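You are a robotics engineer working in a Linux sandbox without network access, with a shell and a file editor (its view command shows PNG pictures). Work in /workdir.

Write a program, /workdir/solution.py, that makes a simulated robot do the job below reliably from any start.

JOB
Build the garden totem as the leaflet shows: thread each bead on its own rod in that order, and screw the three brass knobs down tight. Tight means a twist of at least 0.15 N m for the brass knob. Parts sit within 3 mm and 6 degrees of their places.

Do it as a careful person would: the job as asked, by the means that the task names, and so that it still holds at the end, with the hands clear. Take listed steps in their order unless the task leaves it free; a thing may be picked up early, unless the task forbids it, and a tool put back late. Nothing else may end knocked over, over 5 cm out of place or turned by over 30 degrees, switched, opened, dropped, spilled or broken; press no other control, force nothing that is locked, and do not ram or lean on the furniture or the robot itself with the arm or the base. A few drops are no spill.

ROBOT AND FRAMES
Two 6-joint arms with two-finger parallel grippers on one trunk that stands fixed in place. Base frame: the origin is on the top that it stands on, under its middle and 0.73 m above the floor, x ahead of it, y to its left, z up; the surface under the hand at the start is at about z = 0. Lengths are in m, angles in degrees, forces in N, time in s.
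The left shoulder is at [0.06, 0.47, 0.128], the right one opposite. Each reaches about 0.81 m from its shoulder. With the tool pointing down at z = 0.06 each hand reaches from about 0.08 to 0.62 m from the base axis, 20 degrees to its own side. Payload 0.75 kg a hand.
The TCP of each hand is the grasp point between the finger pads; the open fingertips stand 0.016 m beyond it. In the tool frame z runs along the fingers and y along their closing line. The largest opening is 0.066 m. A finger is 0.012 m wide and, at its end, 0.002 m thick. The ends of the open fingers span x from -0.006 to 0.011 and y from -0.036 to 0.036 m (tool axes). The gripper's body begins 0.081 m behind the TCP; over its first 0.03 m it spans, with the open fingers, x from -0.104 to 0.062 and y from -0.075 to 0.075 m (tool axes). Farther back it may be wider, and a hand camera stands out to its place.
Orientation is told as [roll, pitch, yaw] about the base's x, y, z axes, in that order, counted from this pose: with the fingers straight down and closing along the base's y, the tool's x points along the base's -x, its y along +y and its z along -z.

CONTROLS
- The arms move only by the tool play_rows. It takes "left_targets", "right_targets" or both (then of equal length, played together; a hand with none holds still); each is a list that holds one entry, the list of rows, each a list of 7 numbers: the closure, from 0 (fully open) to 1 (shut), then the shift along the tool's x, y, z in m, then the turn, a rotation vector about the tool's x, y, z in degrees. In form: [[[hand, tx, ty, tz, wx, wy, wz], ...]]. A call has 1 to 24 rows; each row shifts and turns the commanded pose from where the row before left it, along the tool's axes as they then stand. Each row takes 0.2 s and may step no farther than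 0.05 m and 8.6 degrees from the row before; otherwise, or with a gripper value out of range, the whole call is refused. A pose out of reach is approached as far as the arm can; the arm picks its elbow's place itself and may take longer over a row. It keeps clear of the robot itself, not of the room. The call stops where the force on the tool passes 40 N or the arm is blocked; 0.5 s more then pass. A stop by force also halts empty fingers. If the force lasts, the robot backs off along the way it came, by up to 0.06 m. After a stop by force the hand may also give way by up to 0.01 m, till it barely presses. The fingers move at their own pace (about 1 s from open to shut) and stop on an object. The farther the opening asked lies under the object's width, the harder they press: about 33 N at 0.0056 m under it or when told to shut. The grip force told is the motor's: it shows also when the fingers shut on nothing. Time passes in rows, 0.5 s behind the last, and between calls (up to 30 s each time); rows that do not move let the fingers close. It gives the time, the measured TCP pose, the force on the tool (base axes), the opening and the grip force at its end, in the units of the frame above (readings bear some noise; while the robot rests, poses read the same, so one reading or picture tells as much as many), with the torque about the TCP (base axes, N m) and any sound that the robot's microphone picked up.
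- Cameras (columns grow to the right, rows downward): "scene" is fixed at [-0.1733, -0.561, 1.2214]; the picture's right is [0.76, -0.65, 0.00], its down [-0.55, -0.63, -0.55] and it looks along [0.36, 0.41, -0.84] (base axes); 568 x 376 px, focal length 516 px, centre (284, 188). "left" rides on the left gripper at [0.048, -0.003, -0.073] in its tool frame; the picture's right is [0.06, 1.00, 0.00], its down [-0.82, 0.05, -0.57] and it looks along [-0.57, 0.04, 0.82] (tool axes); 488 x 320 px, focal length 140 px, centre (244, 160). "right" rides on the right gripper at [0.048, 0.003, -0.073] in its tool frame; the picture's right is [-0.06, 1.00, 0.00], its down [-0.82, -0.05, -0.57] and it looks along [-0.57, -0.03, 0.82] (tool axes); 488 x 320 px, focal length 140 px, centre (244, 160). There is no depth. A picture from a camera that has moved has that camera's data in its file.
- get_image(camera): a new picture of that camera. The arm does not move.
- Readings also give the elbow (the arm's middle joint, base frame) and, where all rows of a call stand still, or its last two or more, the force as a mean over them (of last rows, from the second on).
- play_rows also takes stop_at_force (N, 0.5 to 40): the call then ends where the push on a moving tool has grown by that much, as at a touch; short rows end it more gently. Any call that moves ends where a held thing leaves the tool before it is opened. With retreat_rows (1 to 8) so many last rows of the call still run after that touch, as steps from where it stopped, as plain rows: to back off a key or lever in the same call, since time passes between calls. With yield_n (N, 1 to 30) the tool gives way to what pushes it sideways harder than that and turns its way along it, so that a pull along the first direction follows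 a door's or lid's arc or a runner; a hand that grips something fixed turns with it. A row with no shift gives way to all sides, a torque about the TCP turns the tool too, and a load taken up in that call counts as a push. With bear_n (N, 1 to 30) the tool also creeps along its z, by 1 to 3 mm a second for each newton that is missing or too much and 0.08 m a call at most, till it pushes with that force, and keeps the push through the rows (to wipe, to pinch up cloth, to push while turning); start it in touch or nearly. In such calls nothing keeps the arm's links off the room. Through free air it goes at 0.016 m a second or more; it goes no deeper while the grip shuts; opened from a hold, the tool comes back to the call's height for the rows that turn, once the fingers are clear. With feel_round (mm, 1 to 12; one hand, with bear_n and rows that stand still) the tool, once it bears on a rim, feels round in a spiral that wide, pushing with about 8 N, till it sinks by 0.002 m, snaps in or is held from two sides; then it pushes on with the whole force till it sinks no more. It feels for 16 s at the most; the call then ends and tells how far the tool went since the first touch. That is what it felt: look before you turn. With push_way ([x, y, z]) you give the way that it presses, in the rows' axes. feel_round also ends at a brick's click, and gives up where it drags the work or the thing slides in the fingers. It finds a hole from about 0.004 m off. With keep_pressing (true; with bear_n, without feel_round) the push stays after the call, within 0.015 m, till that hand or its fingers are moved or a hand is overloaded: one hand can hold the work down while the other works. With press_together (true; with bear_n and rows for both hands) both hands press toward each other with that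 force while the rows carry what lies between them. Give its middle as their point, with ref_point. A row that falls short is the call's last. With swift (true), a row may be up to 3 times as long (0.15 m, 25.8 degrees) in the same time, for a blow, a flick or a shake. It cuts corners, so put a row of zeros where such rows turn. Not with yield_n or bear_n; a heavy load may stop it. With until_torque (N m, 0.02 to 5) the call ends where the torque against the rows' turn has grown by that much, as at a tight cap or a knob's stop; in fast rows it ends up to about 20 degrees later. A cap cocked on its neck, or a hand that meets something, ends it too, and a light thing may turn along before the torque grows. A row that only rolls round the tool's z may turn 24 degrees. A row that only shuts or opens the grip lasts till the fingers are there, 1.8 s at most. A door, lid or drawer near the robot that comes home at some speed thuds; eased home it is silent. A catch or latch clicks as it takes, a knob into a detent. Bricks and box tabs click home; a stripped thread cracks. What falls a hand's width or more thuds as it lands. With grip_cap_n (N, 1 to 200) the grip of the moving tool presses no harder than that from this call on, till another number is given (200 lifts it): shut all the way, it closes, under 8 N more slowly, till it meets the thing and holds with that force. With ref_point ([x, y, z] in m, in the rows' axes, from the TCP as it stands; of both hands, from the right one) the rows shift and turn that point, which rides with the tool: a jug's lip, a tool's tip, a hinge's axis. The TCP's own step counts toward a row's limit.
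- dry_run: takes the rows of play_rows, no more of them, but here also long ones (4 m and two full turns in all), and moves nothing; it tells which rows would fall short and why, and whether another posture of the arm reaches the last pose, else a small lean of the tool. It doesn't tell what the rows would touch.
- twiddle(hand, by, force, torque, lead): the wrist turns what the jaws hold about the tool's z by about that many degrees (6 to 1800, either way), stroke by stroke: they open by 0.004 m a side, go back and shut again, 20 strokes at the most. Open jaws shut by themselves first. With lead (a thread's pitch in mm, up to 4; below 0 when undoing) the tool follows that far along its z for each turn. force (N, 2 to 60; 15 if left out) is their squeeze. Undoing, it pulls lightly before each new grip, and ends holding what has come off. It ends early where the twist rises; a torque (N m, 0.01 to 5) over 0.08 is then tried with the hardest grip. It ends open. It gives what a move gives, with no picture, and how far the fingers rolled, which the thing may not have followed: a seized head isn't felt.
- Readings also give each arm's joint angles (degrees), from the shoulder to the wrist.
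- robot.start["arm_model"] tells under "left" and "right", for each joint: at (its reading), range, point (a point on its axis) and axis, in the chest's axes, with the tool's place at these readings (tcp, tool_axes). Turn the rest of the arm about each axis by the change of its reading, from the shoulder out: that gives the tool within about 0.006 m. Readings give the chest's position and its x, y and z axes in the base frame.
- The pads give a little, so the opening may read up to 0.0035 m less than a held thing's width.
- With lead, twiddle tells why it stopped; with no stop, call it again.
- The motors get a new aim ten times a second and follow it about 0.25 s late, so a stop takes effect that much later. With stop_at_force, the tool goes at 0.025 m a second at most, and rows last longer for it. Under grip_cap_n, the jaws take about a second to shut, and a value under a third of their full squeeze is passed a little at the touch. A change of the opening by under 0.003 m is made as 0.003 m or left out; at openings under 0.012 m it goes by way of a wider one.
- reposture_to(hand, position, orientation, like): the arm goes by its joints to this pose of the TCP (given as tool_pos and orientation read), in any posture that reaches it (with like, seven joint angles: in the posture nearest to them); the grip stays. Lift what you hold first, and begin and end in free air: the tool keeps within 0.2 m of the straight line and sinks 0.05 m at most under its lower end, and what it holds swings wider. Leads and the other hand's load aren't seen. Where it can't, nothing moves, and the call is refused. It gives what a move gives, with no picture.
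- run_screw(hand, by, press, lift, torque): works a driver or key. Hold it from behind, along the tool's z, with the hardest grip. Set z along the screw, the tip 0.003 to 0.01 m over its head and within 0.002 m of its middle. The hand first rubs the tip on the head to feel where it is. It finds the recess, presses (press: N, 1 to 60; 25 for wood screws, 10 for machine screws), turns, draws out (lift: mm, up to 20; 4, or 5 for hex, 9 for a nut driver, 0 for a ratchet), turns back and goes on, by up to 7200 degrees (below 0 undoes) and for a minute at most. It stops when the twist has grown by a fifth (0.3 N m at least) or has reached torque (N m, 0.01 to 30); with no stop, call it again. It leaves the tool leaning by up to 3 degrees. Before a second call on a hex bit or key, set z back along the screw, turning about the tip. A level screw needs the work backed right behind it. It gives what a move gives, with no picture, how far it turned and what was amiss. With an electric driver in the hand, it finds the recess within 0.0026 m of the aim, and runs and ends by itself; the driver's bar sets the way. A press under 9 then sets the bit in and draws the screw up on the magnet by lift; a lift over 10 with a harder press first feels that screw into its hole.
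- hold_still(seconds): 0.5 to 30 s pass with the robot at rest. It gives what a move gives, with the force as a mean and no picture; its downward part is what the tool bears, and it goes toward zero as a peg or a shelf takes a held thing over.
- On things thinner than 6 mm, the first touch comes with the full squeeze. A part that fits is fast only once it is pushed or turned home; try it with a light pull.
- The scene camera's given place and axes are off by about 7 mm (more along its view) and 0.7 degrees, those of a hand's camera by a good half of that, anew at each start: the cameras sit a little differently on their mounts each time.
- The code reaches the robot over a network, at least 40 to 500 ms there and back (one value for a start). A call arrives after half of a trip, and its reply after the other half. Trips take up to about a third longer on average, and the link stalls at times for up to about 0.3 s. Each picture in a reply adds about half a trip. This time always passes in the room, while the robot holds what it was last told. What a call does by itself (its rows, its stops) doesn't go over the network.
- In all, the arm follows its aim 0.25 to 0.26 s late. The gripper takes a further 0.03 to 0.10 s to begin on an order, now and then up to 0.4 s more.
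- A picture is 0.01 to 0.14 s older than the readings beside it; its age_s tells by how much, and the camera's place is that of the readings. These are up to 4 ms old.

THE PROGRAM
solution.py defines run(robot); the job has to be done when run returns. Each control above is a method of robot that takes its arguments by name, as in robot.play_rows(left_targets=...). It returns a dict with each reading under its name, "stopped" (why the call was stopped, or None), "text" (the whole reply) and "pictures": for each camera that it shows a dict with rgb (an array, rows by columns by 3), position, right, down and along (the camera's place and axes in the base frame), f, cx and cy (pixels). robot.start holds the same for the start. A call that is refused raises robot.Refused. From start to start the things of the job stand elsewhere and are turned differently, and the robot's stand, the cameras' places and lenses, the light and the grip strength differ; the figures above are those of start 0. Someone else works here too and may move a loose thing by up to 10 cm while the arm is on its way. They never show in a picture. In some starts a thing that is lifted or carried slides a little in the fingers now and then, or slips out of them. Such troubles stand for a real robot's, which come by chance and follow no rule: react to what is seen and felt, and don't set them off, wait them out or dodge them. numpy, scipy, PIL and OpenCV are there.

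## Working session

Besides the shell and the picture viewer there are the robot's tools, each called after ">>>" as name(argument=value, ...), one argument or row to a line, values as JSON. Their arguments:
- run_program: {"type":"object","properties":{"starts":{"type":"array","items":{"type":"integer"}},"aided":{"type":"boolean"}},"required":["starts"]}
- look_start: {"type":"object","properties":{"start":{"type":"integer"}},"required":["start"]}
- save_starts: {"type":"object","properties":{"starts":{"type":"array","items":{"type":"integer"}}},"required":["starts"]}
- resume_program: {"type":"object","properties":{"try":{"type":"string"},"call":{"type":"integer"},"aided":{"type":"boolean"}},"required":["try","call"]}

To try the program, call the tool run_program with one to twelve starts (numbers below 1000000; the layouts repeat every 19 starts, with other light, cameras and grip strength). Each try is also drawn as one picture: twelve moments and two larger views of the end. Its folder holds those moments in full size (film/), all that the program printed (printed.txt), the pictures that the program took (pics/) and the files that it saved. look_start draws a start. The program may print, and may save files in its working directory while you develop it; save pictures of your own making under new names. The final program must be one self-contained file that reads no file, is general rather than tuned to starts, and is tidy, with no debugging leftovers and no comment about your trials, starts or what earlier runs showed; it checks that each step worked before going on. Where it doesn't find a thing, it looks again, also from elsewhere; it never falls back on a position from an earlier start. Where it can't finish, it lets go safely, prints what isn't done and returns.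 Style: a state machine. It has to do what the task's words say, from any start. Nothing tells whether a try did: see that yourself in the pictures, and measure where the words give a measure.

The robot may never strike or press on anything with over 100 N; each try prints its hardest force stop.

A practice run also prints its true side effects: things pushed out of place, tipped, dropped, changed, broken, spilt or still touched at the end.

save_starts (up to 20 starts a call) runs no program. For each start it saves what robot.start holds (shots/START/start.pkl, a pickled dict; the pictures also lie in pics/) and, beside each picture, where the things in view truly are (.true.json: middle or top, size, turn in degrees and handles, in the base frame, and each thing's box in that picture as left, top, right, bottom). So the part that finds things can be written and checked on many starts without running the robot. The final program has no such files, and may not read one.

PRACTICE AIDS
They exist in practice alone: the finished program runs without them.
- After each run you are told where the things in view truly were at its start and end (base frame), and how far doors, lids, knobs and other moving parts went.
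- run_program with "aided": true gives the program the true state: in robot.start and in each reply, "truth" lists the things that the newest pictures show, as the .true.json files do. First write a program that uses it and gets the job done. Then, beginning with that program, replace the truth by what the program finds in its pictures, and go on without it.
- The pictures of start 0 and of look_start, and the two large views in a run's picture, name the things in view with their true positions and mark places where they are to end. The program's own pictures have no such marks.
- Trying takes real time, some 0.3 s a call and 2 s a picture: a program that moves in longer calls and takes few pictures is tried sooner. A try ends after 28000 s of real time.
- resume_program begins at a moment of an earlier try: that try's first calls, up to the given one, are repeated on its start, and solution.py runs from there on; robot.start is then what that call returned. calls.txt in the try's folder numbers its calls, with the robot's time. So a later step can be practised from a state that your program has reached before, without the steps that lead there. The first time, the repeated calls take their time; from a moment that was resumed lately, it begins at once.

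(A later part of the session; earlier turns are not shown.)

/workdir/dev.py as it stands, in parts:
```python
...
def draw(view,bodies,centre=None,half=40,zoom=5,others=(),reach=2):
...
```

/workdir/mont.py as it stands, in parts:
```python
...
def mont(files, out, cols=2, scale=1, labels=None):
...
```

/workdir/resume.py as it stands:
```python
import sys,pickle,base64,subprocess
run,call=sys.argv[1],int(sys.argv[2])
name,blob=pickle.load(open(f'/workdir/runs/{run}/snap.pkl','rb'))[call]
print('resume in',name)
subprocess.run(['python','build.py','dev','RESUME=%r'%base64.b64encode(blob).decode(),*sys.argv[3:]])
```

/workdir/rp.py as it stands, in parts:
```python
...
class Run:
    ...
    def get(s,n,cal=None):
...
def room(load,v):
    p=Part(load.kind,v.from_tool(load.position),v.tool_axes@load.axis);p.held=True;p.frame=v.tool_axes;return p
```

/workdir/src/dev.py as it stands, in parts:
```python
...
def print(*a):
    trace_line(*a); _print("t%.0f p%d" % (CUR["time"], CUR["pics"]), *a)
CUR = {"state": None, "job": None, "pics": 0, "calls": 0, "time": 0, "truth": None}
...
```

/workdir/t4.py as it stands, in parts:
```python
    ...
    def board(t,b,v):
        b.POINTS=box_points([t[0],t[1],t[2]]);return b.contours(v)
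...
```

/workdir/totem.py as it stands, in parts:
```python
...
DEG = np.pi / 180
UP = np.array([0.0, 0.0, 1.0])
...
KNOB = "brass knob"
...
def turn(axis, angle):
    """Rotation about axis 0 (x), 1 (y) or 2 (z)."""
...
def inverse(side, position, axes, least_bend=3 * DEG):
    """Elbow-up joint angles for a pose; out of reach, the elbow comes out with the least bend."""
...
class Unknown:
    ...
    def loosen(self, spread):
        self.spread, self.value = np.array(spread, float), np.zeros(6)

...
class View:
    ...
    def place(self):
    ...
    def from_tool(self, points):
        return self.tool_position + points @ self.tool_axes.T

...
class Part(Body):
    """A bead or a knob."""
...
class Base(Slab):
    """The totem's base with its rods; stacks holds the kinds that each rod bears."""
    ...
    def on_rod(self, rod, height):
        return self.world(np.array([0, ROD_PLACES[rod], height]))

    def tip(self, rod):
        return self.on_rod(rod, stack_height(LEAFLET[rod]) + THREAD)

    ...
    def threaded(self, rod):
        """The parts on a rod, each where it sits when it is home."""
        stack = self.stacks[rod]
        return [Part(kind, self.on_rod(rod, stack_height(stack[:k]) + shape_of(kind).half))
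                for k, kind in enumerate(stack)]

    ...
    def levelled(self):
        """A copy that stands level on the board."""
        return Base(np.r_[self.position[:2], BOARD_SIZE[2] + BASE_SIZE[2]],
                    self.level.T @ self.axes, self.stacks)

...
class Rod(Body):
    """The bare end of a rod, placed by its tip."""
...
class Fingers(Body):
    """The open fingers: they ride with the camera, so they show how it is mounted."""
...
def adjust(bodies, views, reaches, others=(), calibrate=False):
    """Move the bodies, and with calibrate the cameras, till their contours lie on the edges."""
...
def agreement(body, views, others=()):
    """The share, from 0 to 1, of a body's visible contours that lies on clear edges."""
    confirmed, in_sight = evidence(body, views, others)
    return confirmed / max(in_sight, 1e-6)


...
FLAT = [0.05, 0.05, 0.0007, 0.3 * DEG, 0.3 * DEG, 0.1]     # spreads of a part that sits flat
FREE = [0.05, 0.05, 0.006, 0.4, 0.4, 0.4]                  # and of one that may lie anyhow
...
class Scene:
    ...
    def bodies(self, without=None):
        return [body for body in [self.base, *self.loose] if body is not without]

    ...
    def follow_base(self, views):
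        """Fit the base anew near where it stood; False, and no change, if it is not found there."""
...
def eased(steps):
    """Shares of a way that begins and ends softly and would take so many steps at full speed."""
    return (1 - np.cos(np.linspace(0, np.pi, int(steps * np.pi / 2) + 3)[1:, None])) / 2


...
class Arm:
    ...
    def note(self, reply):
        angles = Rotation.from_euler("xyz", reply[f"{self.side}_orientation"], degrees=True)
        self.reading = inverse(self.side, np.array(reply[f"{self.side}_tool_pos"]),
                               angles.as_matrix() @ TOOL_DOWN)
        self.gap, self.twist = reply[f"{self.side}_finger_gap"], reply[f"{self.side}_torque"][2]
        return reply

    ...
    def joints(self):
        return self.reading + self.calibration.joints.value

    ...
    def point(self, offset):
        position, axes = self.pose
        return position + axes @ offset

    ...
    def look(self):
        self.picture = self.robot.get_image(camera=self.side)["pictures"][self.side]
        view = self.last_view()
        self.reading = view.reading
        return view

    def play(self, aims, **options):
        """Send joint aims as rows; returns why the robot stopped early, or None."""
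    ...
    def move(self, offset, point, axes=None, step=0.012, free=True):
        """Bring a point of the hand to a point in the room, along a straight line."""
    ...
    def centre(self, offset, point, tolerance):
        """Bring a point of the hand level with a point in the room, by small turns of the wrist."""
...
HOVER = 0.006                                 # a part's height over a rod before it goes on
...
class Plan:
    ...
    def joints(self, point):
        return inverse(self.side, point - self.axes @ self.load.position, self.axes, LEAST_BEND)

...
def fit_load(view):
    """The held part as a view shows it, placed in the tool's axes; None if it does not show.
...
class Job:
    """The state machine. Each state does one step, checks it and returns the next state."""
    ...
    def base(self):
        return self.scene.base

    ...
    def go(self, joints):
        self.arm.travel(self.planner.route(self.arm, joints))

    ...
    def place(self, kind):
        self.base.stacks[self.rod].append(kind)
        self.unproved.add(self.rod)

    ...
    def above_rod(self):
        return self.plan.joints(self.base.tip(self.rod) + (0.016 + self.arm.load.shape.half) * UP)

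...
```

```bash
cd /workdir && cat > e10.py <<'EOF'
from rp import *
np.set_printoptions(precision=1,suppress=True)
R=Run(sys.argv[1]);prev={}
lo,hi=int(sys.argv[2]),int(sys.argv[3])
for n in range(21,hi):
    v,S=R.get(n);side=v.calibration.side;q0=prev.get(side,v.joints);prev[side]=v.joints
    if n<lo or side!=sys.argv[4] or v.entry['state'] not in('aim','catch_thread','inspect','verify') or np.hypot(*(v.tool_position-S.base.tip(v.entry['rod']))[:2])>0.1: continue
    rod=v.entry['rod']
    if not S.follow_base([v]): continue
    a=agreement(S.base,[v],S.bodies())
    print(n,v.entry['state'][:5],rod,'q',v.joints/DEG,'dq0 %.0f'%((v.joints-q0)[0]/DEG),'foot',S.base.on_rod(rod,0)*1000,'tip',S.base.tip(rod)*1000,'%.2f'%a)
EOF
python e10.py 037_start46 30 150 right | awk '$3==2' | cut -c1-150
```

```text
69 aim 2 q [62.1 33.8 43.7 -7.8 90.  31.2] dq0 33 foot [311.2 -10.6  41.4] tip [311.8 -10.8 168. ] 0.52
70 verif 2 q [54.3 39.9 45.7  0.  93.7 24. ] dq0 -8 foot [311.8 -11.3  41.5] tip [310.8 -12.1 168.1] 0.40
87 aim 2 q [ 66.2  36.4  39.3   0.  104.3 -98.9] dq0 24 foot [311.9 -10.   41.2] tip [312.8  -9.8 167.8] 0.46
88 inspe 2 q [ 61.3  38.   37.7   0.2 102.8 -73.4] dq0 -5 foot [311.5 -10.2  40.5] tip [313.4 -10.1 167. ] 0.55
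89 aim 2 q [ 65.8  36.7  38.4  -0.3 104.9 -99.1] dq0 5 foot [312.1  -9.8  41. ] tip [313.   -9.7 167.6] 0.48
90 inspe 2 q [ 61.3  37.8  38.2   0.1 102.3 -73.8] dq0 -5 foot [311.8 -10.2  40.2] tip [313.2 -10.1 166.8] 0.50
91 aim 2 q [ 65.9  36.4  39.1  -0.4 104.8 -99.1] dq0 5 foot [311.8  -9.6  41.2] tip [312.8  -9.6 167.8] 0.47
92 inspe 2 q [ 61.3  37.7  38.1   0.1 102.5 -73.7] dq0 -5 foot [311.7 -10.1  40.4] tip [313.3 -10.  167. ] 0.53
106 aim 2 q [ 65.9  36.3  39.4  -0.2 104.2 -99. ] dq0 29 foot [311.9  -9.8  41.6] tip [313.1  -9.4 168.2] 0.43
107 inspe 2 q [ 61.3  40.2  33.4   0.2 105.3 -58.6] dq0 -5 foot [311.5 -10.4  41.3] tip [313.6 -10.3 167.9] 0.59
108 aim 2 q [ 65.9  37.1  37.9  -0.2 104.5 -98.9] dq0 5 foot [311.9  -9.9  41.5] tip [313.   -9.4 168.1] 0.44
109 inspe 2 q [ 61.5  41.   31.5   0.1 106.6 -58.7] dq0 -4 foot [311.3 -10.   41.4] tip [313.1  -9.8 168. ] 0.59
110 aim 2 q [ 66.   37.   38.1  -0.3 104.4 -99.1] dq0 5 foot [312.2  -9.9  41.7] tip [312.8  -9.2 168.3] 0.43
111 inspe 2 q [ 61.5  40.1  33.1  -0.1 105.2 -59. ] dq0 -5 foot [311.6 -10.5  41.3] tip [313.4 -10.4 167.9] 0.59
121 aim 2 q [61.7 32.4 45.6 -4.2 87.1 16.4] dq0 35 foot [311.6 -11.   40.7] tip [311.6 -11.3 167.3] 0.53
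122 verif 2 q [61.2 35.6 49.7 -0.2 94.3  1.1] dq0 -0 foot [311.3 -11.1  41.6] tip [311.4 -10.7 168.2] 0.49
123 verif 2 q [ 55.4  39.4  40.3   8.3  86.9 -33.9] dq0 -6 foot [312.2 -10.5  40.2] tip [311.4 -10.8 166.8] 0.38
136 inspe 2 q [ 61.8  16.9  94.2   0.1  68.7 -34.2] dq0 0 foot [311.7 -11.5  41.9] tip [312.4 -11.3 168.5] 0.33
137 aim 2 q [ 66.2  36.3  39.4  -0.2 103.8 -98.9] dq0 4 foot [311.8  -9.5  40.8] tip [312.4  -9.2 167.4] 0.31
138 inspe 2 q [ 61.2  38.8  36.    0.1 103.9 -74.1] dq0 -5 foot [311.4  -9.8  41.4] tip [312.6  -9.  168. ] 0.46
139 aim 2 q [ 65.9  37.4  37.8  -0.1 105.1 -99.1] dq0 5 foot [311.7  -9.5  40.6] tip [312.6  -9.6 167.2] 0.32
140 inspe 2 q [ 61.1  38.   37.4   0.3 102.8 -74. ] dq0 -5 foot [311.3 -10.1  41.5] tip [312.2  -9.1 168.1] 0.47
141 aim 2 q [ 65.9  36.7  38.8  -0.2 104.4 -99.1] dq0 5 foot [311.7  -9.5  40.7] tip [312.3  -9.4 167.3] 0.34
142 inspe 2 q [ 62.2  39.1  35.5  -2.4 104.5 -73.8] dq0 -4 foot [311.3  -9.8  41.5] tip [312.6  -9.2 168.1] 0.48
148 aim 2 q [62.2 34.2 42.5 -8.  90.7 31.2] dq0 26 foot [311.5 -10.8  41.4] tip [311.7 -10.8 168. ] 0.42
149 verif 2 q [ 61.2  37.4  41.4  -0.  101.2  16. ] dq0 -1 foot [311.3 -11.2  42.2] tip [311.1 -12.  168.7] 0.50
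```

```bash
cd /workdir && grep -n "^aim.*p86 \|^thread.*p87 " runs/037_start46/trace.txt; cat x3.txt | head -30; cat build.py
```

```text
392:aim t924 c379 p86 cpu45 rod 2 green barrel #1
397:thread t933 c382 p87 cpu45 rod 2 green barrel #1
def experiment(self):
    arm = self.arm; arm.grip(HARDEST)
    for dx, dy, method in TRIALS:
        self.aimed = []
        self.plan_delivery()
        _aim(self)
        plan, load, tip = self.plan, arm.load, self.base.tip(self.rod)
        mouth = load.position - load.shape.half * load.axis
        off = plan.axes @ np.array([dx, dy, 0]) / 1000
        z = lambda: mm(((arm.point(mouth) - tip) @ plan.axes) * [1, 1, -1])
        self.go(self.above_rod())
        arm.move(mouth, tip + off + HOVER * UP, plan.axes, step=0.004)
        arm.centre(mouth, tip + off, 0.0007)
        out = ["%s %s %s" % (dx, dy, method), "load", mm(load.position), "hover", z()]
        if method == "feel":
            arm.move(mouth, tip + off - 0.002 * UP, plan.axes, step=0.003, free=False)
            out += ["down", z()]
            r = arm.note(self.robot.play_rows(**{arm.side + "_targets": [[[1, 0, 0, 0, 0, 0, 0]] * 3]}, bear_n=5, feel_round=4))
            print([l[:200] for l in r["text"].split("\n") if not l.startswith(("left_", "right_", "time", "chest"))]); arm.aim, arm.aim_known = arm.reading, False
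        else:
            arm.move(mouth, tip + off - 0.008 * UP, plan.axes, step=0.003, free=False)
            out += ["down", z()]
            if method == "wiggle": arm.wiggle(mouth, 0.005)
        out += ["after", z()]
        start = arm.reading[5]
        arm.roll(280 * DEG, 13 * DEG)
        out += ["turned", z()]
        before = arm.point(mouth)
        arm.shift(0.012 * UP, step=0.003, free=False)
        rise = (arm.point(mouth) - before)[2]
import glob,sys
def source():
    return ''.join(open(f).read() for f in sorted(glob.glob('/workdir/src/p*.py')))
if __name__=='__main__':
    s=source()
    open('/workdir/totem.py','w').write(s)
    if len(sys.argv)>1:
        open('/workdir/solution.py','w').write(s+(open('/workdir/src/dev.py').read()+'\n'.join(sys.argv[2:])+'\n' if sys.argv[1]=='dev' else ''))
    print(len(s.split('\n')),'lines')
```

```bash
cd /workdir && cat > x4.txt <<'EOF'
np.set_printoptions(precision=2)
def m1(v): return "(%.1f %.1f %.1f)" % tuple(np.asarray(v) * 1000)
def experiment(self):
    arm = self.arm
    _aim(self)
    plan, load, tip = self.plan, arm.load, self.base.tip(self.rod)
    mouth = load.position - load.shape.half * load.axis
    lag = lambda: str((arm.aim - arm.reading) / DEG)
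    for method in "AABBCC":
        T = tip + 0.02 * UP
        self.go(plan.joints(T + (0.016 + load.shape.half) * UP) + [4 * DEG, 0, 0, 0, 0, 0])
        self.go(plan.joints(T + (0.016 + load.shape.half) * UP))
        arm.move(mouth, T + HOVER * UP, plan.axes, step=0.004)
        offs = arm.aim - arm.reading
        print(method, "hover", m1(arm.point(mouth) - T), lag())
        if method == "A":
            arm.note(self.robot.hold_still(seconds=1)); print("   still", m1(arm.point(mouth) - T), lag())
        arm.centre(mouth, T, 0.0004); print("   centre", m1(arm.point(mouth) - T), lag())
        if method == "A": arm.move(mouth, T - 0.002 * UP, plan.axes, step=0.003, free=False)
        if method == "B": arm.move(mouth, T - 0.002 * UP, step=0.003, free=False)
        if method == "C":
            p, axes = arm.pose
            path = inverse(arm.side, p + eased(3) * (T - 0.002 * UP - arm.point(mouth)), axes) - arm.joints
            aims = list(arm.aim + path); arm.play(aims + aims[-1:])
        print("   down", m1(arm.point(mouth) - T), lag())
    for dx, dy in ((0, 0), (-1.5, 0), (0, -1.5), (-1.5, -1.5), (1.5, 0), (0, 1.5), (-3, -1), (-1, -3)):
        T = tip + np.array([dx, dy, 0]) / 1000
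        self.go(self.above_rod())
        arm.move(mouth, T + HOVER * UP, plan.axes, step=0.004)
        arm.centre(mouth, T, 0.0004); o = m1(arm.point(mouth) - tip)
        arm.move(mouth, T - 0.012 * UP, step=0.003, free=False)
        print(dx, dy, o, m1(arm.point(mouth) - tip))
        arm.move(mouth, tip + 0.015 * UP, step=0.004, free=False)
    _aim(self)
    print(m1(self.base.tip(self.rod) - tip), m1(arm.load.position - load.position))
_aim = Job.aim
Job.aim = experiment
EOF
python resume.py 037_start46 379 "$(cat x4.txt)"
```

```text
2034 lines
resume in aim
```

>>> resume_program(
  try="037_start46",
  call=379,
)

```text
start 46: the program ran to its end; ended at 1136 s after 105 calls; force stops 0; side effects: bead green drum is still touched; picture: runs/038_start46/film.png
truly, at the start (base frame, m): totem base middle [0.31, 0.065, 0.101], turned -90.0 degrees; disc bead middle [0.314, 0.388, 0.021], turned -144.0 degrees; round bead middle [0.169, -0.202, 0.014], turned 170.0 degrees; tapered bead middle [0.183, -0.315, 0.012], turned 138.0 degrees; disc bead middle [0.456, 0.37, 0.021], turned -53.0 degrees; barrel bead middle [0.212, 0.198, 0.025], turned -24.0 degrees; barrel bead middle [0.218, 0.347, 0.025], turned 3.0 degrees; disc bead middle [0.41, -0.083, 0.021], turned -25.0 degrees; round bead middle [0.26, -0.105, 0.026], turned 90.0 degrees; tapered bead middle [0.226, 0.423, 0.024], turned 150.0 degrees; disc bead middle [0.327, -0.309, 0.021], turned -14.0 degrees; round bead middle [0.318, -0.126, 0.026], turned 175.0 degrees; round bead middle [0.35, 0.317, 0.026], turned 90.0 degrees; disc bead middle [0.35, 0.235, 0.021], turned 90.0 degrees; tapered bead middle [0.436, -0.261, 0.024], turned 88.0 degrees; barrel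 bead middle [0.364, -0.195, 0.025], turned -114.0 degrees
truly, at the end (base frame, m): totem base middle [0.31, 0.066, 0.101], turned -90.0 degrees; disc bead middle [0.31, 0.146, 0.051], turned -171.0 degrees; round bead middle [0.309, 0.146, 0.073], turned -126.0 degrees; tapered bead middle [0.309, 0.146, 0.099], turned 77.0 degrees; disc bead middle [0.309, 0.146, 0.119], turned -92.0 degrees; barrel bead middle [0.212, 0.198, 0.025], turned -24.0 degrees; barrel bead middle [0.31, 0.066, 0.055], turned -45.0 degrees; disc bead middle [0.31, 0.065, 0.077], turned -21.0 degrees; round bead middle [0.31, 0.066, 0.099], turned 118.0 degrees; tapered bead middle [0.309, 0.066, 0.125], turned 63.0 degrees; round bead middle [0.318, -0.126, 0.026], turned 175.0 degrees; round bead middle [0.309, -0.014, 0.056], turned 13.0 degrees; disc bead middle [0.31, -0.014, 0.079], turned 50.0 degrees; tapered bead middle [0.31, -0.015, 0.099], turned 110.0 degrees; barrel bead middle [0.273, -0.004, 0.203], turned -2.0 degrees; tapered bead middle [0.422, 0.079, 0.024], turned 72.0 degrees
t940 p87 A hover (1.3 -0.3 6.8) [-0.05 -3.57  1.26  0.06 -1.08 -0.05]
t941 p87    still (1.2 -0.5 7.1) [-0.06 -3.3   0.82  0.09 -0.81 -0.05]
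t943 p87    centre (0.3 0.1 6.8) [-0.02 -3.03  0.27  0.11 -0.41 -0.04]
t945 p87    down (1.3 0.1 0.3) [ 0.03 -2.99  0.35 -0.19 -0.38  0.18]
t951 p87 A hover (0.8 -0.3 8.5) [-0.02 -3.04  0.46  0.18 -0.58 -0.08]
t953 p87    still (0.7 -0.5 8.8) [-0.02 -2.97  0.39  0.18 -0.58 -0.08]
t959 p87    centre (0.6 -0.1 10.7) [-0.07 -3.13  1.07  0.37 -0.91 -0.11]
t962 p87    down (1.1 -0.0 -0.2) [-0.02 -2.26 -1.03  0.22  0.6  -0.13]
t967 p87 B hover (1.6 0.0 8.2) [ 0.09 -3.52  1.38  0.05 -1.04  0.4 ]
t973 p87    centre (-0.3 0.5 11.0) [ 0.05 -2.82  0.62  0.05 -0.69  0.22]
t976 p87    down (0.3 0.7 0.1) [ 0.04 -3.13  0.55  0.21 -0.59 -0.13]
t982 p87 B hover (1.2 0.5 8.7) [-0.08 -3.29  0.91  0.36 -0.72  0.14]
t988 p87    centre (-0.9 -1.9 8.3) [-0.05 -2.61 -0.42  0.14  0.28  0.18]
t990 p87    down (0.7 0.2 0.1) [-0.04 -3.24  0.78  0.25 -0.71  0.15]
t996 p87 C hover (2.3 -0.4 8.0) [ 0.02 -2.37 -0.9   0.16  0.56  0.28]
t998 p87    centre (-0.3 0.1 9.7) [-0.02 -2.51 -0.26  0.16 -0.14  0.24]
t1000 p87    down (0.3 1.0 -3.6) [-0.02 -3.08  0.46  0.11 -0.48  0.27]
t1006 p87 C hover (0.5 -0.2 6.6) [-0.1  -2.59 -0.41  0.3   0.01  0.25]
t1012 p87    centre (0.8 -0.5 8.2) [-0.05 -2.33 -0.55  0.42  0.12  0.3 ]
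t1014 p87    down (1.0 -0.1 -2.7) [ 0.08 -2.74  0.05  0.37 -0.26  0.34]
t1026 p87 0 0 (-0.0 -0.1 6.1) (-1.0 -0.7 -1.2)
t1042 p87 -1.5 0 (-2.3 0.0 8.0) (-2.3 -1.0 -2.0)
t1057 p87 0 -1.5 (-0.2 -1.8 8.4) (-1.3 -1.8 -2.0)
t1073 p87 -1.5 -1.5 (-1.6 -2.8 10.0) (-1.4 -1.4 -10.4)
t1087 p87 1.5 0 (1.6 0.1 8.5) (2.3 0.4 0.8)
t1103 p87 0 1.5 (0.5 2.8 6.9) (0.1 1.9 0.9)
t1119 p87 -3 -1 (-2.6 -1.4 7.4) (-3.1 -1.7 -11.9)
t1130 p87 -1 -3 (-0.8 -2.7 6.5) (-1.9 -2.7 -6.3)
t1136 p88 (0.3 -0.1 -0.1) (0.1 -0.0 -0.1)
t1136 p88 END t1136 c486 p88 cpu3 set() [4, 4, 3] grip 13.2
```

```bash
cd /workdir; python - <<'EOF'
from rp import *
np.set_printoptions(precision=1,suppress=True)
R=Run('037_start46')
ims=[];L=[]
for n in (87,88,121,126,127,148):
    v,S=R.get(n);S2=R.get(n+1)[1]
    tip=S2.base.tip(2);l=fit_load(v);m=v.from_tool(l.position)
    print(n,v.entry['state'],v.joints/DEG,'tip in tool',(tip-v.tool_position)@v.tool_axes*1000,l.position*1000)
    ims.append(draw(v,[Rod(S2.base,2),room(l,v)],(tip+m)/2,half=53,zoom=4));L.append('%d %s z%.0f'%(n,v.entry['state'],v.tool_position[2]*1000))
mont(ims,'m.png',3,1,L)
EOF
```

```text
87 aim [ 66.2  36.4  39.3   0.  104.3 -98.9] tip in tool [46.2  0.8 40.9] [4.2 0.  5.1]
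88 inspect [ 61.3  38.   37.7   0.2 102.8 -73.4] tip in tool [ 2.6  2.7 34.7] [ 4.1 -0.1  5.5]
121 aim [61.7 32.4 45.6 -4.2 87.1 16.4] tip in tool [47.5  1.2 41.1] [ 2.4 -0.1  6.9]
126 aim [-70.9  39.9  37.3  12.5 102.8  97.1] tip in tool [31.6  2.9 32.6] [ 1.3 -0.   5.9]
127 inspect [-61.   37.7  39.6  -4.4  98.4  58. ] tip in tool [ 2.9  2.1 30.2] [1.2 0.  6.2]
148 aim [62.2 34.2 42.5 -8.  90.7 31.2] tip in tool [47.7  0.8 39.7] [2.7 0.  8.7]
```

View /workdir/m.png

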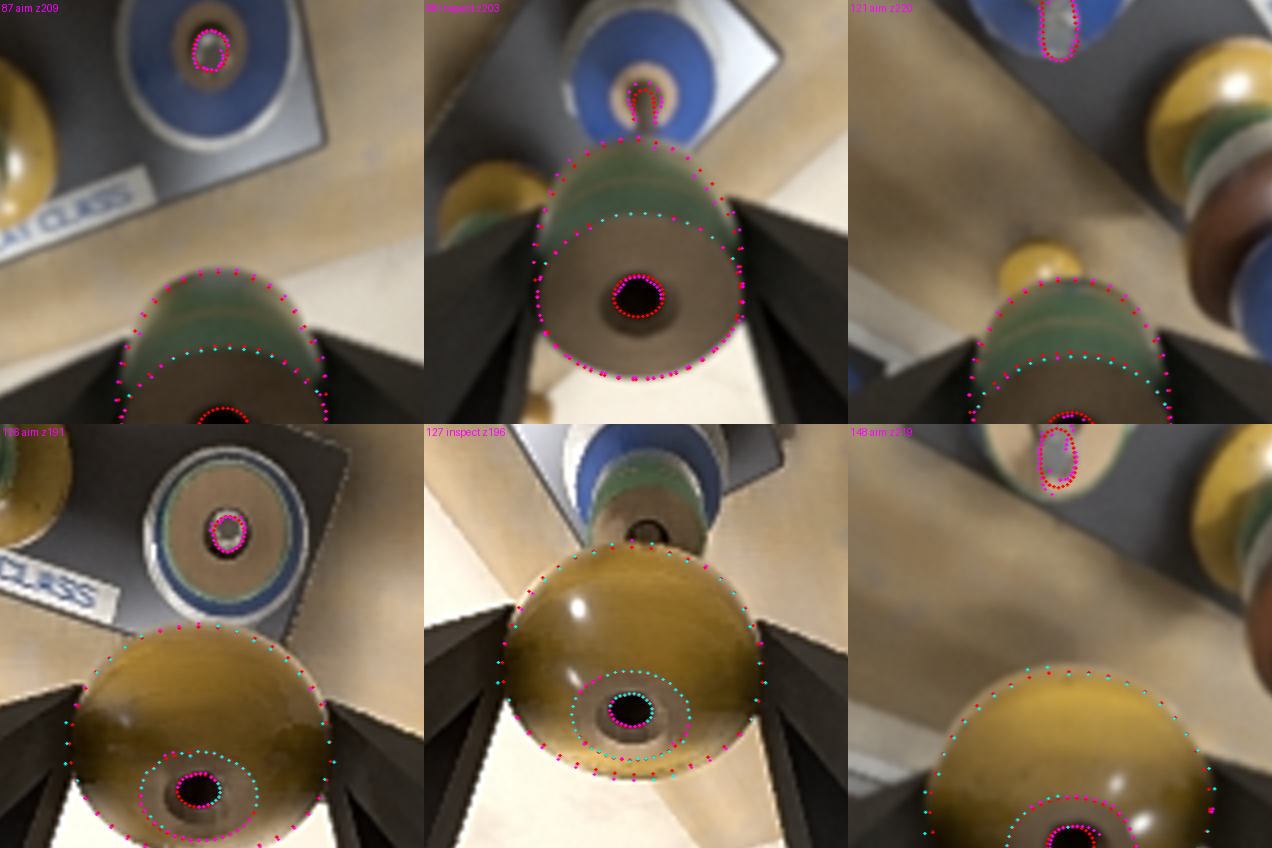

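```bash
cd /workdir && cat > x5.txt <<'EOF'
np.set_printoptions(precision=1)
def m1(v): return "(%.1f %.1f %.1f)" % tuple(np.asarray(v) * 1000)
def experiment(self):
    arm = self.arm
    _aim(self)
    plan, load, tip = self.plan, arm.load, self.base.tip(self.rod)
    mouth = load.position - load.shape.half * load.axis
    def see(label):
        v = arm.look(); b = copy(self.base); b.loosen([0.005, 0.005, 0, 0, 0, 0]); adjust([b], [v], (4, 2, 2), [b])
        t = self.base.threaded(self.rod)[-1]; p = Part(t.kind, t.position, UP, [0.005, 0.005, 0, 0, 0, 0]); adjust([p], [v], (4, 2, 2))
        print("  ", label, "p%d" % CUR["pics"], arm.joints / DEG, "at", m1(arm.point(mouth) - tip), "base", m1(b.value[:3]), "bead", m1(p.value[:3]))
    see("aim")
    for turned in (0, -90, -180):
        axes = turn(2, turned * DEG) @ plan.axes
        T = tip + np.array([-2, -1.5, 0]) / 1000
        self.go(inverse(arm.side, tip + 0.029 * UP - axes @ load.position, axes)); see("above")
        arm.move(mouth, T + HOVER * UP, axes, step=0.004); see("hover")
        arm.centre(mouth, T, 0.0004); see("centre")
        arm.move(mouth, T - 0.012 * UP, step=0.003, free=False); see("down")
        arm.move(mouth, T + 0.010 * UP, step=0.004, free=False); see("up")
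        arm.move(mouth, T + 0.020 * UP, step=0.004, free=False)
_aim = Job.aim
Job.aim = experiment
EOF
python resume.py 037_start46 379 "$(cat x5.txt)"
```

```text
2034 lines
resume in aim
```

>>> resume_program(
  try="037_start46",
  call=379,
)

```text
start 46: the program ran to its end; ended at 1004 s after 45 calls; force stops 0; side effects: bead green drum is still touched; picture: runs/039_start46/film.png
truly, at the start (base frame, m): totem base middle [0.31, 0.065, 0.101], turned -90.0 degrees; disc bead middle [0.314, 0.388, 0.021], turned -144.0 degrees; round bead middle [0.169, -0.202, 0.014], turned 170.0 degrees; tapered bead middle [0.183, -0.315, 0.012], turned 138.0 degrees; disc bead middle [0.456, 0.37, 0.021], turned -53.0 degrees; barrel bead middle [0.212, 0.198, 0.025], turned -24.0 degrees; barrel bead middle [0.218, 0.347, 0.025], turned 3.0 degrees; disc bead middle [0.41, -0.083, 0.021], turned -25.0 degrees; round bead middle [0.26, -0.105, 0.026], turned 90.0 degrees; tapered bead middle [0.226, 0.423, 0.024], turned 150.0 degrees; disc bead middle [0.327, -0.309, 0.021], turned -14.0 degrees; round bead middle [0.318, -0.126, 0.026], turned 175.0 degrees; round bead middle [0.35, 0.317, 0.026], turned 90.0 degrees; disc bead middle [0.35, 0.235, 0.021], turned 90.0 degrees; tapered bead middle [0.436, -0.261, 0.024], turned 88.0 degrees; barrel bead middle [0.364, -0.195, 0.025], turned -114.0 degrees
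truly, at the end (base frame, m): totem base middle [0.31, 0.066, 0.101], turned -90.0 degrees; disc bead middle [0.31, 0.146, 0.051], turned -171.0 degrees; round bead middle [0.309, 0.146, 0.073], turned -126.0 degrees; tapered bead middle [0.309, 0.146, 0.099], turned 77.0 degrees; disc bead middle [0.309, 0.146, 0.119], turned -92.0 degrees; barrel bead middle [0.212, 0.198, 0.025], turned -24.0 degrees; barrel bead middle [0.31, 0.066, 0.055], turned -45.0 degrees; disc bead middle [0.31, 0.065, 0.077], turned -22.0 degrees; round bead middle [0.31, 0.066, 0.099], turned 118.0 degrees; tapered bead middle [0.309, 0.066, 0.125], turned 63.0 degrees; disc bead middle [0.327, -0.309, 0.021], turned -14.0 degrees; round bead middle [0.318, -0.126, 0.026], turned 175.0 degrees; round bead middle [0.309, -0.014, 0.056], turned 13.0 degrees; disc bead middle [0.31, -0.014, 0.079], turned 50.0 degrees; tapered bead middle [0.31, -0.015, 0.099], turned 110.0 degrees; barrel bead middle [0.312, -0.014, 0.201], turned 148.0 degrees
t933 p88    aim p88 [ 66.2  36.4  39.2  -0.  104.3 -98.7] at (-40.7 11.2 23.2) base (-0.3 -0.0 -0.0) bead (-0.2 -0.4 -0.0)
t936 p89    above p89 [ 61.5  40.8  32.7   0.  107.  -73.5] at (1.7 -0.4 16.5) base (-0.0 -0.6 -0.0) bead (0.1 -0.4 -0.0)
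t939 p90    hover p90 [ 61.6  39.2  37.3   0.1 103.7 -73.4] at (0.4 -0.1 7.3) base (0.1 -0.8 -0.0) bead (0.1 -0.7 -0.0)
t944 p91    centre p91 [ 61.7  38.6  38.2  -0.1 103.1 -73.4] at (0.1 -0.4 8.4) base (-0.0 -0.7 -0.0) bead (0.3 -0.7 -0.0)
t948 p92    down p92 [ 61.6  36.5  44.4   0.2  98.1 -73.4] at (-0.7 0.0 -4.6) base (-0.1 -0.6 -0.0) bead (0.2 -0.6 -0.0)
t951 p93    up p93 [ 61.7  37.9  39.3   0.1 102.  -73.2] at (-0.4 0.4 8.6) base (0.1 -0.6 -0.0) bead (0.1 -0.5 -0.0)
t961 p94    above p94 [ 60.8  41.3  31.8  -0.1 106.8  15.5] at (3.1 -0.9 15.7) base (-1.0 -1.8 0.0) bead (-0.1 -1.9 0.0)
t964 p95    hover p95 [ 60.9  39.   37.7   0.4 103.2  15.8] at (-0.9 -1.6 6.7) base (-0.8 -1.8 0.0) bead (0.0 -2.0 -0.0)
t970 p96    centre p96 [ 61.1  38.6  37.8  -0.1 103.3  16. ] at (-0.7 -3.0 10.1) base (-0.9 -1.8 0.0) bead (-0.0 -2.0 -0.0)
t974 p97    down p97 [61.2 37.7 43.5 -0.1 98.6 16.2] at (-1.6 -1.1 -10.6) base (-0.9 -1.5 -0.0) bead (-0.3 -1.8 -0.0)
t978 p98    up p98 [ 61.3  39.7  35.7   0.  104.7  16.3] at (-2.1 -1.0 10.8) base (-0.9 -1.6 0.0) bead (-0.1 -1.8 -0.0)
t986 p99    above p99 [ 60.8  38.6  36.4   0.2 104.5 105.8] at (-0.1 1.4 17.5) base (-2.2 -0.8 0.0) bead (-1.2 -1.6 -0.0)
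t989 p100    hover p100 [ 60.9  36.8  41.7   0.2 101.  105.8] at (-1.5 -0.1 7.3) base (-2.2 -0.4 0.0) bead (-1.1 -1.3 -0.0)
t994 p101    centre p101 [ 61.1  36.6  41.7  -0.2 101.1 105.9] at (-2.1 -0.7 8.1) base (-2.2 -0.4 0.0) bead (-1.1 -1.3 -0.0)
t998 p102    down p102 [ 61.1  35.4  46.6  -0.1  97.  106. ] at (-2.7 0.2 -5.8) base (-2.4 -0.3 0.0) bead (-1.4 -1.2 -0.0)
t1002 p103    up p103 [ 61.   36.5  41.4  -0.1 101.2 106. ] at (-2.1 -0.0 11.0) base (-2.4 -0.4 0.0) bead (-1.3 -1.3 -0.0)
t1004 p103 END t1004 c426 p103 cpu2 set() [4, 4, 3] grip 13.0
```

```bash
cd /workdir && cat > e11.py <<'EOF'
from rp import *
np.set_printoptions(precision=2,suppress=True)
R=Run('037_start46');X=Run('039_start46')
A=[R.get(n,cal=21)[0] for n in range(11,21)];S=R.get(21)[1];c=A[0].calibration
c=R.get(86)[0].calibration
B=[X.get(n)[0] for n in (87,88,89,90,94,95,99,100)];S2=X.get(90)[1]
for v in A+B: v.calibration=c;v.place()
def only(b,views):
    f=b.contours;b.contours=lambda v:f(v) if v in views else [];return b
def show(l):
    print(l,'J',c.joints.value/DEG,'M',c.mount.value[:3]*1000,c.mount.value[3:]/DEG)
    o=[]
    for v in (B[0],B[2],B[4],B[6]):
        b=Base(S2.base.position,S2.base.axes,S2.base.stacks).levelled();adjust([b],[v],(4,2,2),[b]);o.append('%s %s'%(b.on_rod(2,0)[:2]*1000,b.tip(2)*1000))
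    print('   ','\n    '.join(o));print('    load',fit_load(B[0]).position*1000)
show('start')
base2=only(S2.base.levelled(),B);base2.spread[2:5]=0
S.base=S.base.levelled();S.base.spread[2:5]=0;S.board.loosen([0.02,0.02,0,0,0,0.05])
beads=[p for p in S.loose if p.kind!=KNOB]
for p in beads: p.loosen(FLAT if p.tilt<0.05 else FREE)
G=[only(b,A) for b in [S.board,S.base,*beads,Fingers(np.zeros(3))]]
adjust(G,A,(3,2,2),[S.base,*beads],calibrate=True);show('survey again')
adjust(G+[base2],A+B,(3,2,2),[S.base,*beads,base2],calibrate=True);show('with close views')
print([ (v.play.value/DEG).round(2) for v in B[:2]])
EOF
python e11.py
```

```text
start J [ 1.    0.22 -0.32 -0.74 -1.75 -1.35] M [ 1.04 -4.58  4.46] [ 0.08 -0.26 -0.23]
    [312.    -9.74] [312.56  -9.51 167.64]
    [311.7  -10.03] [313.27 -10.21 166.92]
    [310.99 -11.41] [312.5  -11.67 168.78]
    [310.53 -10.82] [310.33 -10.32 168.8 ]
    load [4.24 0.04 5.18]
survey again J [ 0.3   0.1  -0.21 -0.72 -1.72 -1.37] M [ 1.01 -4.69  4.38] [ 0.04 -0.23 -0.27]
    [312.    -9.74] [312.56  -9.51 167.64]
    [311.7  -10.03] [313.27 -10.21 166.92]
    [310.99 -11.41] [312.5  -11.67 168.78]
    [310.53 -10.82] [310.33 -10.32 168.8 ]
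    load [4.24 0.04 5.18]
with close views J [ 0.24  0.19 -0.3  -0.58 -1.67 -1.51] M [ 1.07 -4.63  4.5 ] [ 0.03 -0.3  -0.23]
    [316.37 -12.89] [314.64 -12.07 168.3 ]
    [316.09 -13.05] [317.78 -13.36 166.75]
    [315.74 -14.4 ] [317.46 -14.6  168.94]
    [317.25 -13.65] [314.42 -12.37 170.56]
    load [4.22 0.02 5.12]
[array([ 0.04,  0.  ,  0.  ,  0.02,  0.  , -0.01]), array([ 0.04, -0.  ,  0.  ,  0.03,  0.01, -0.01])]
```

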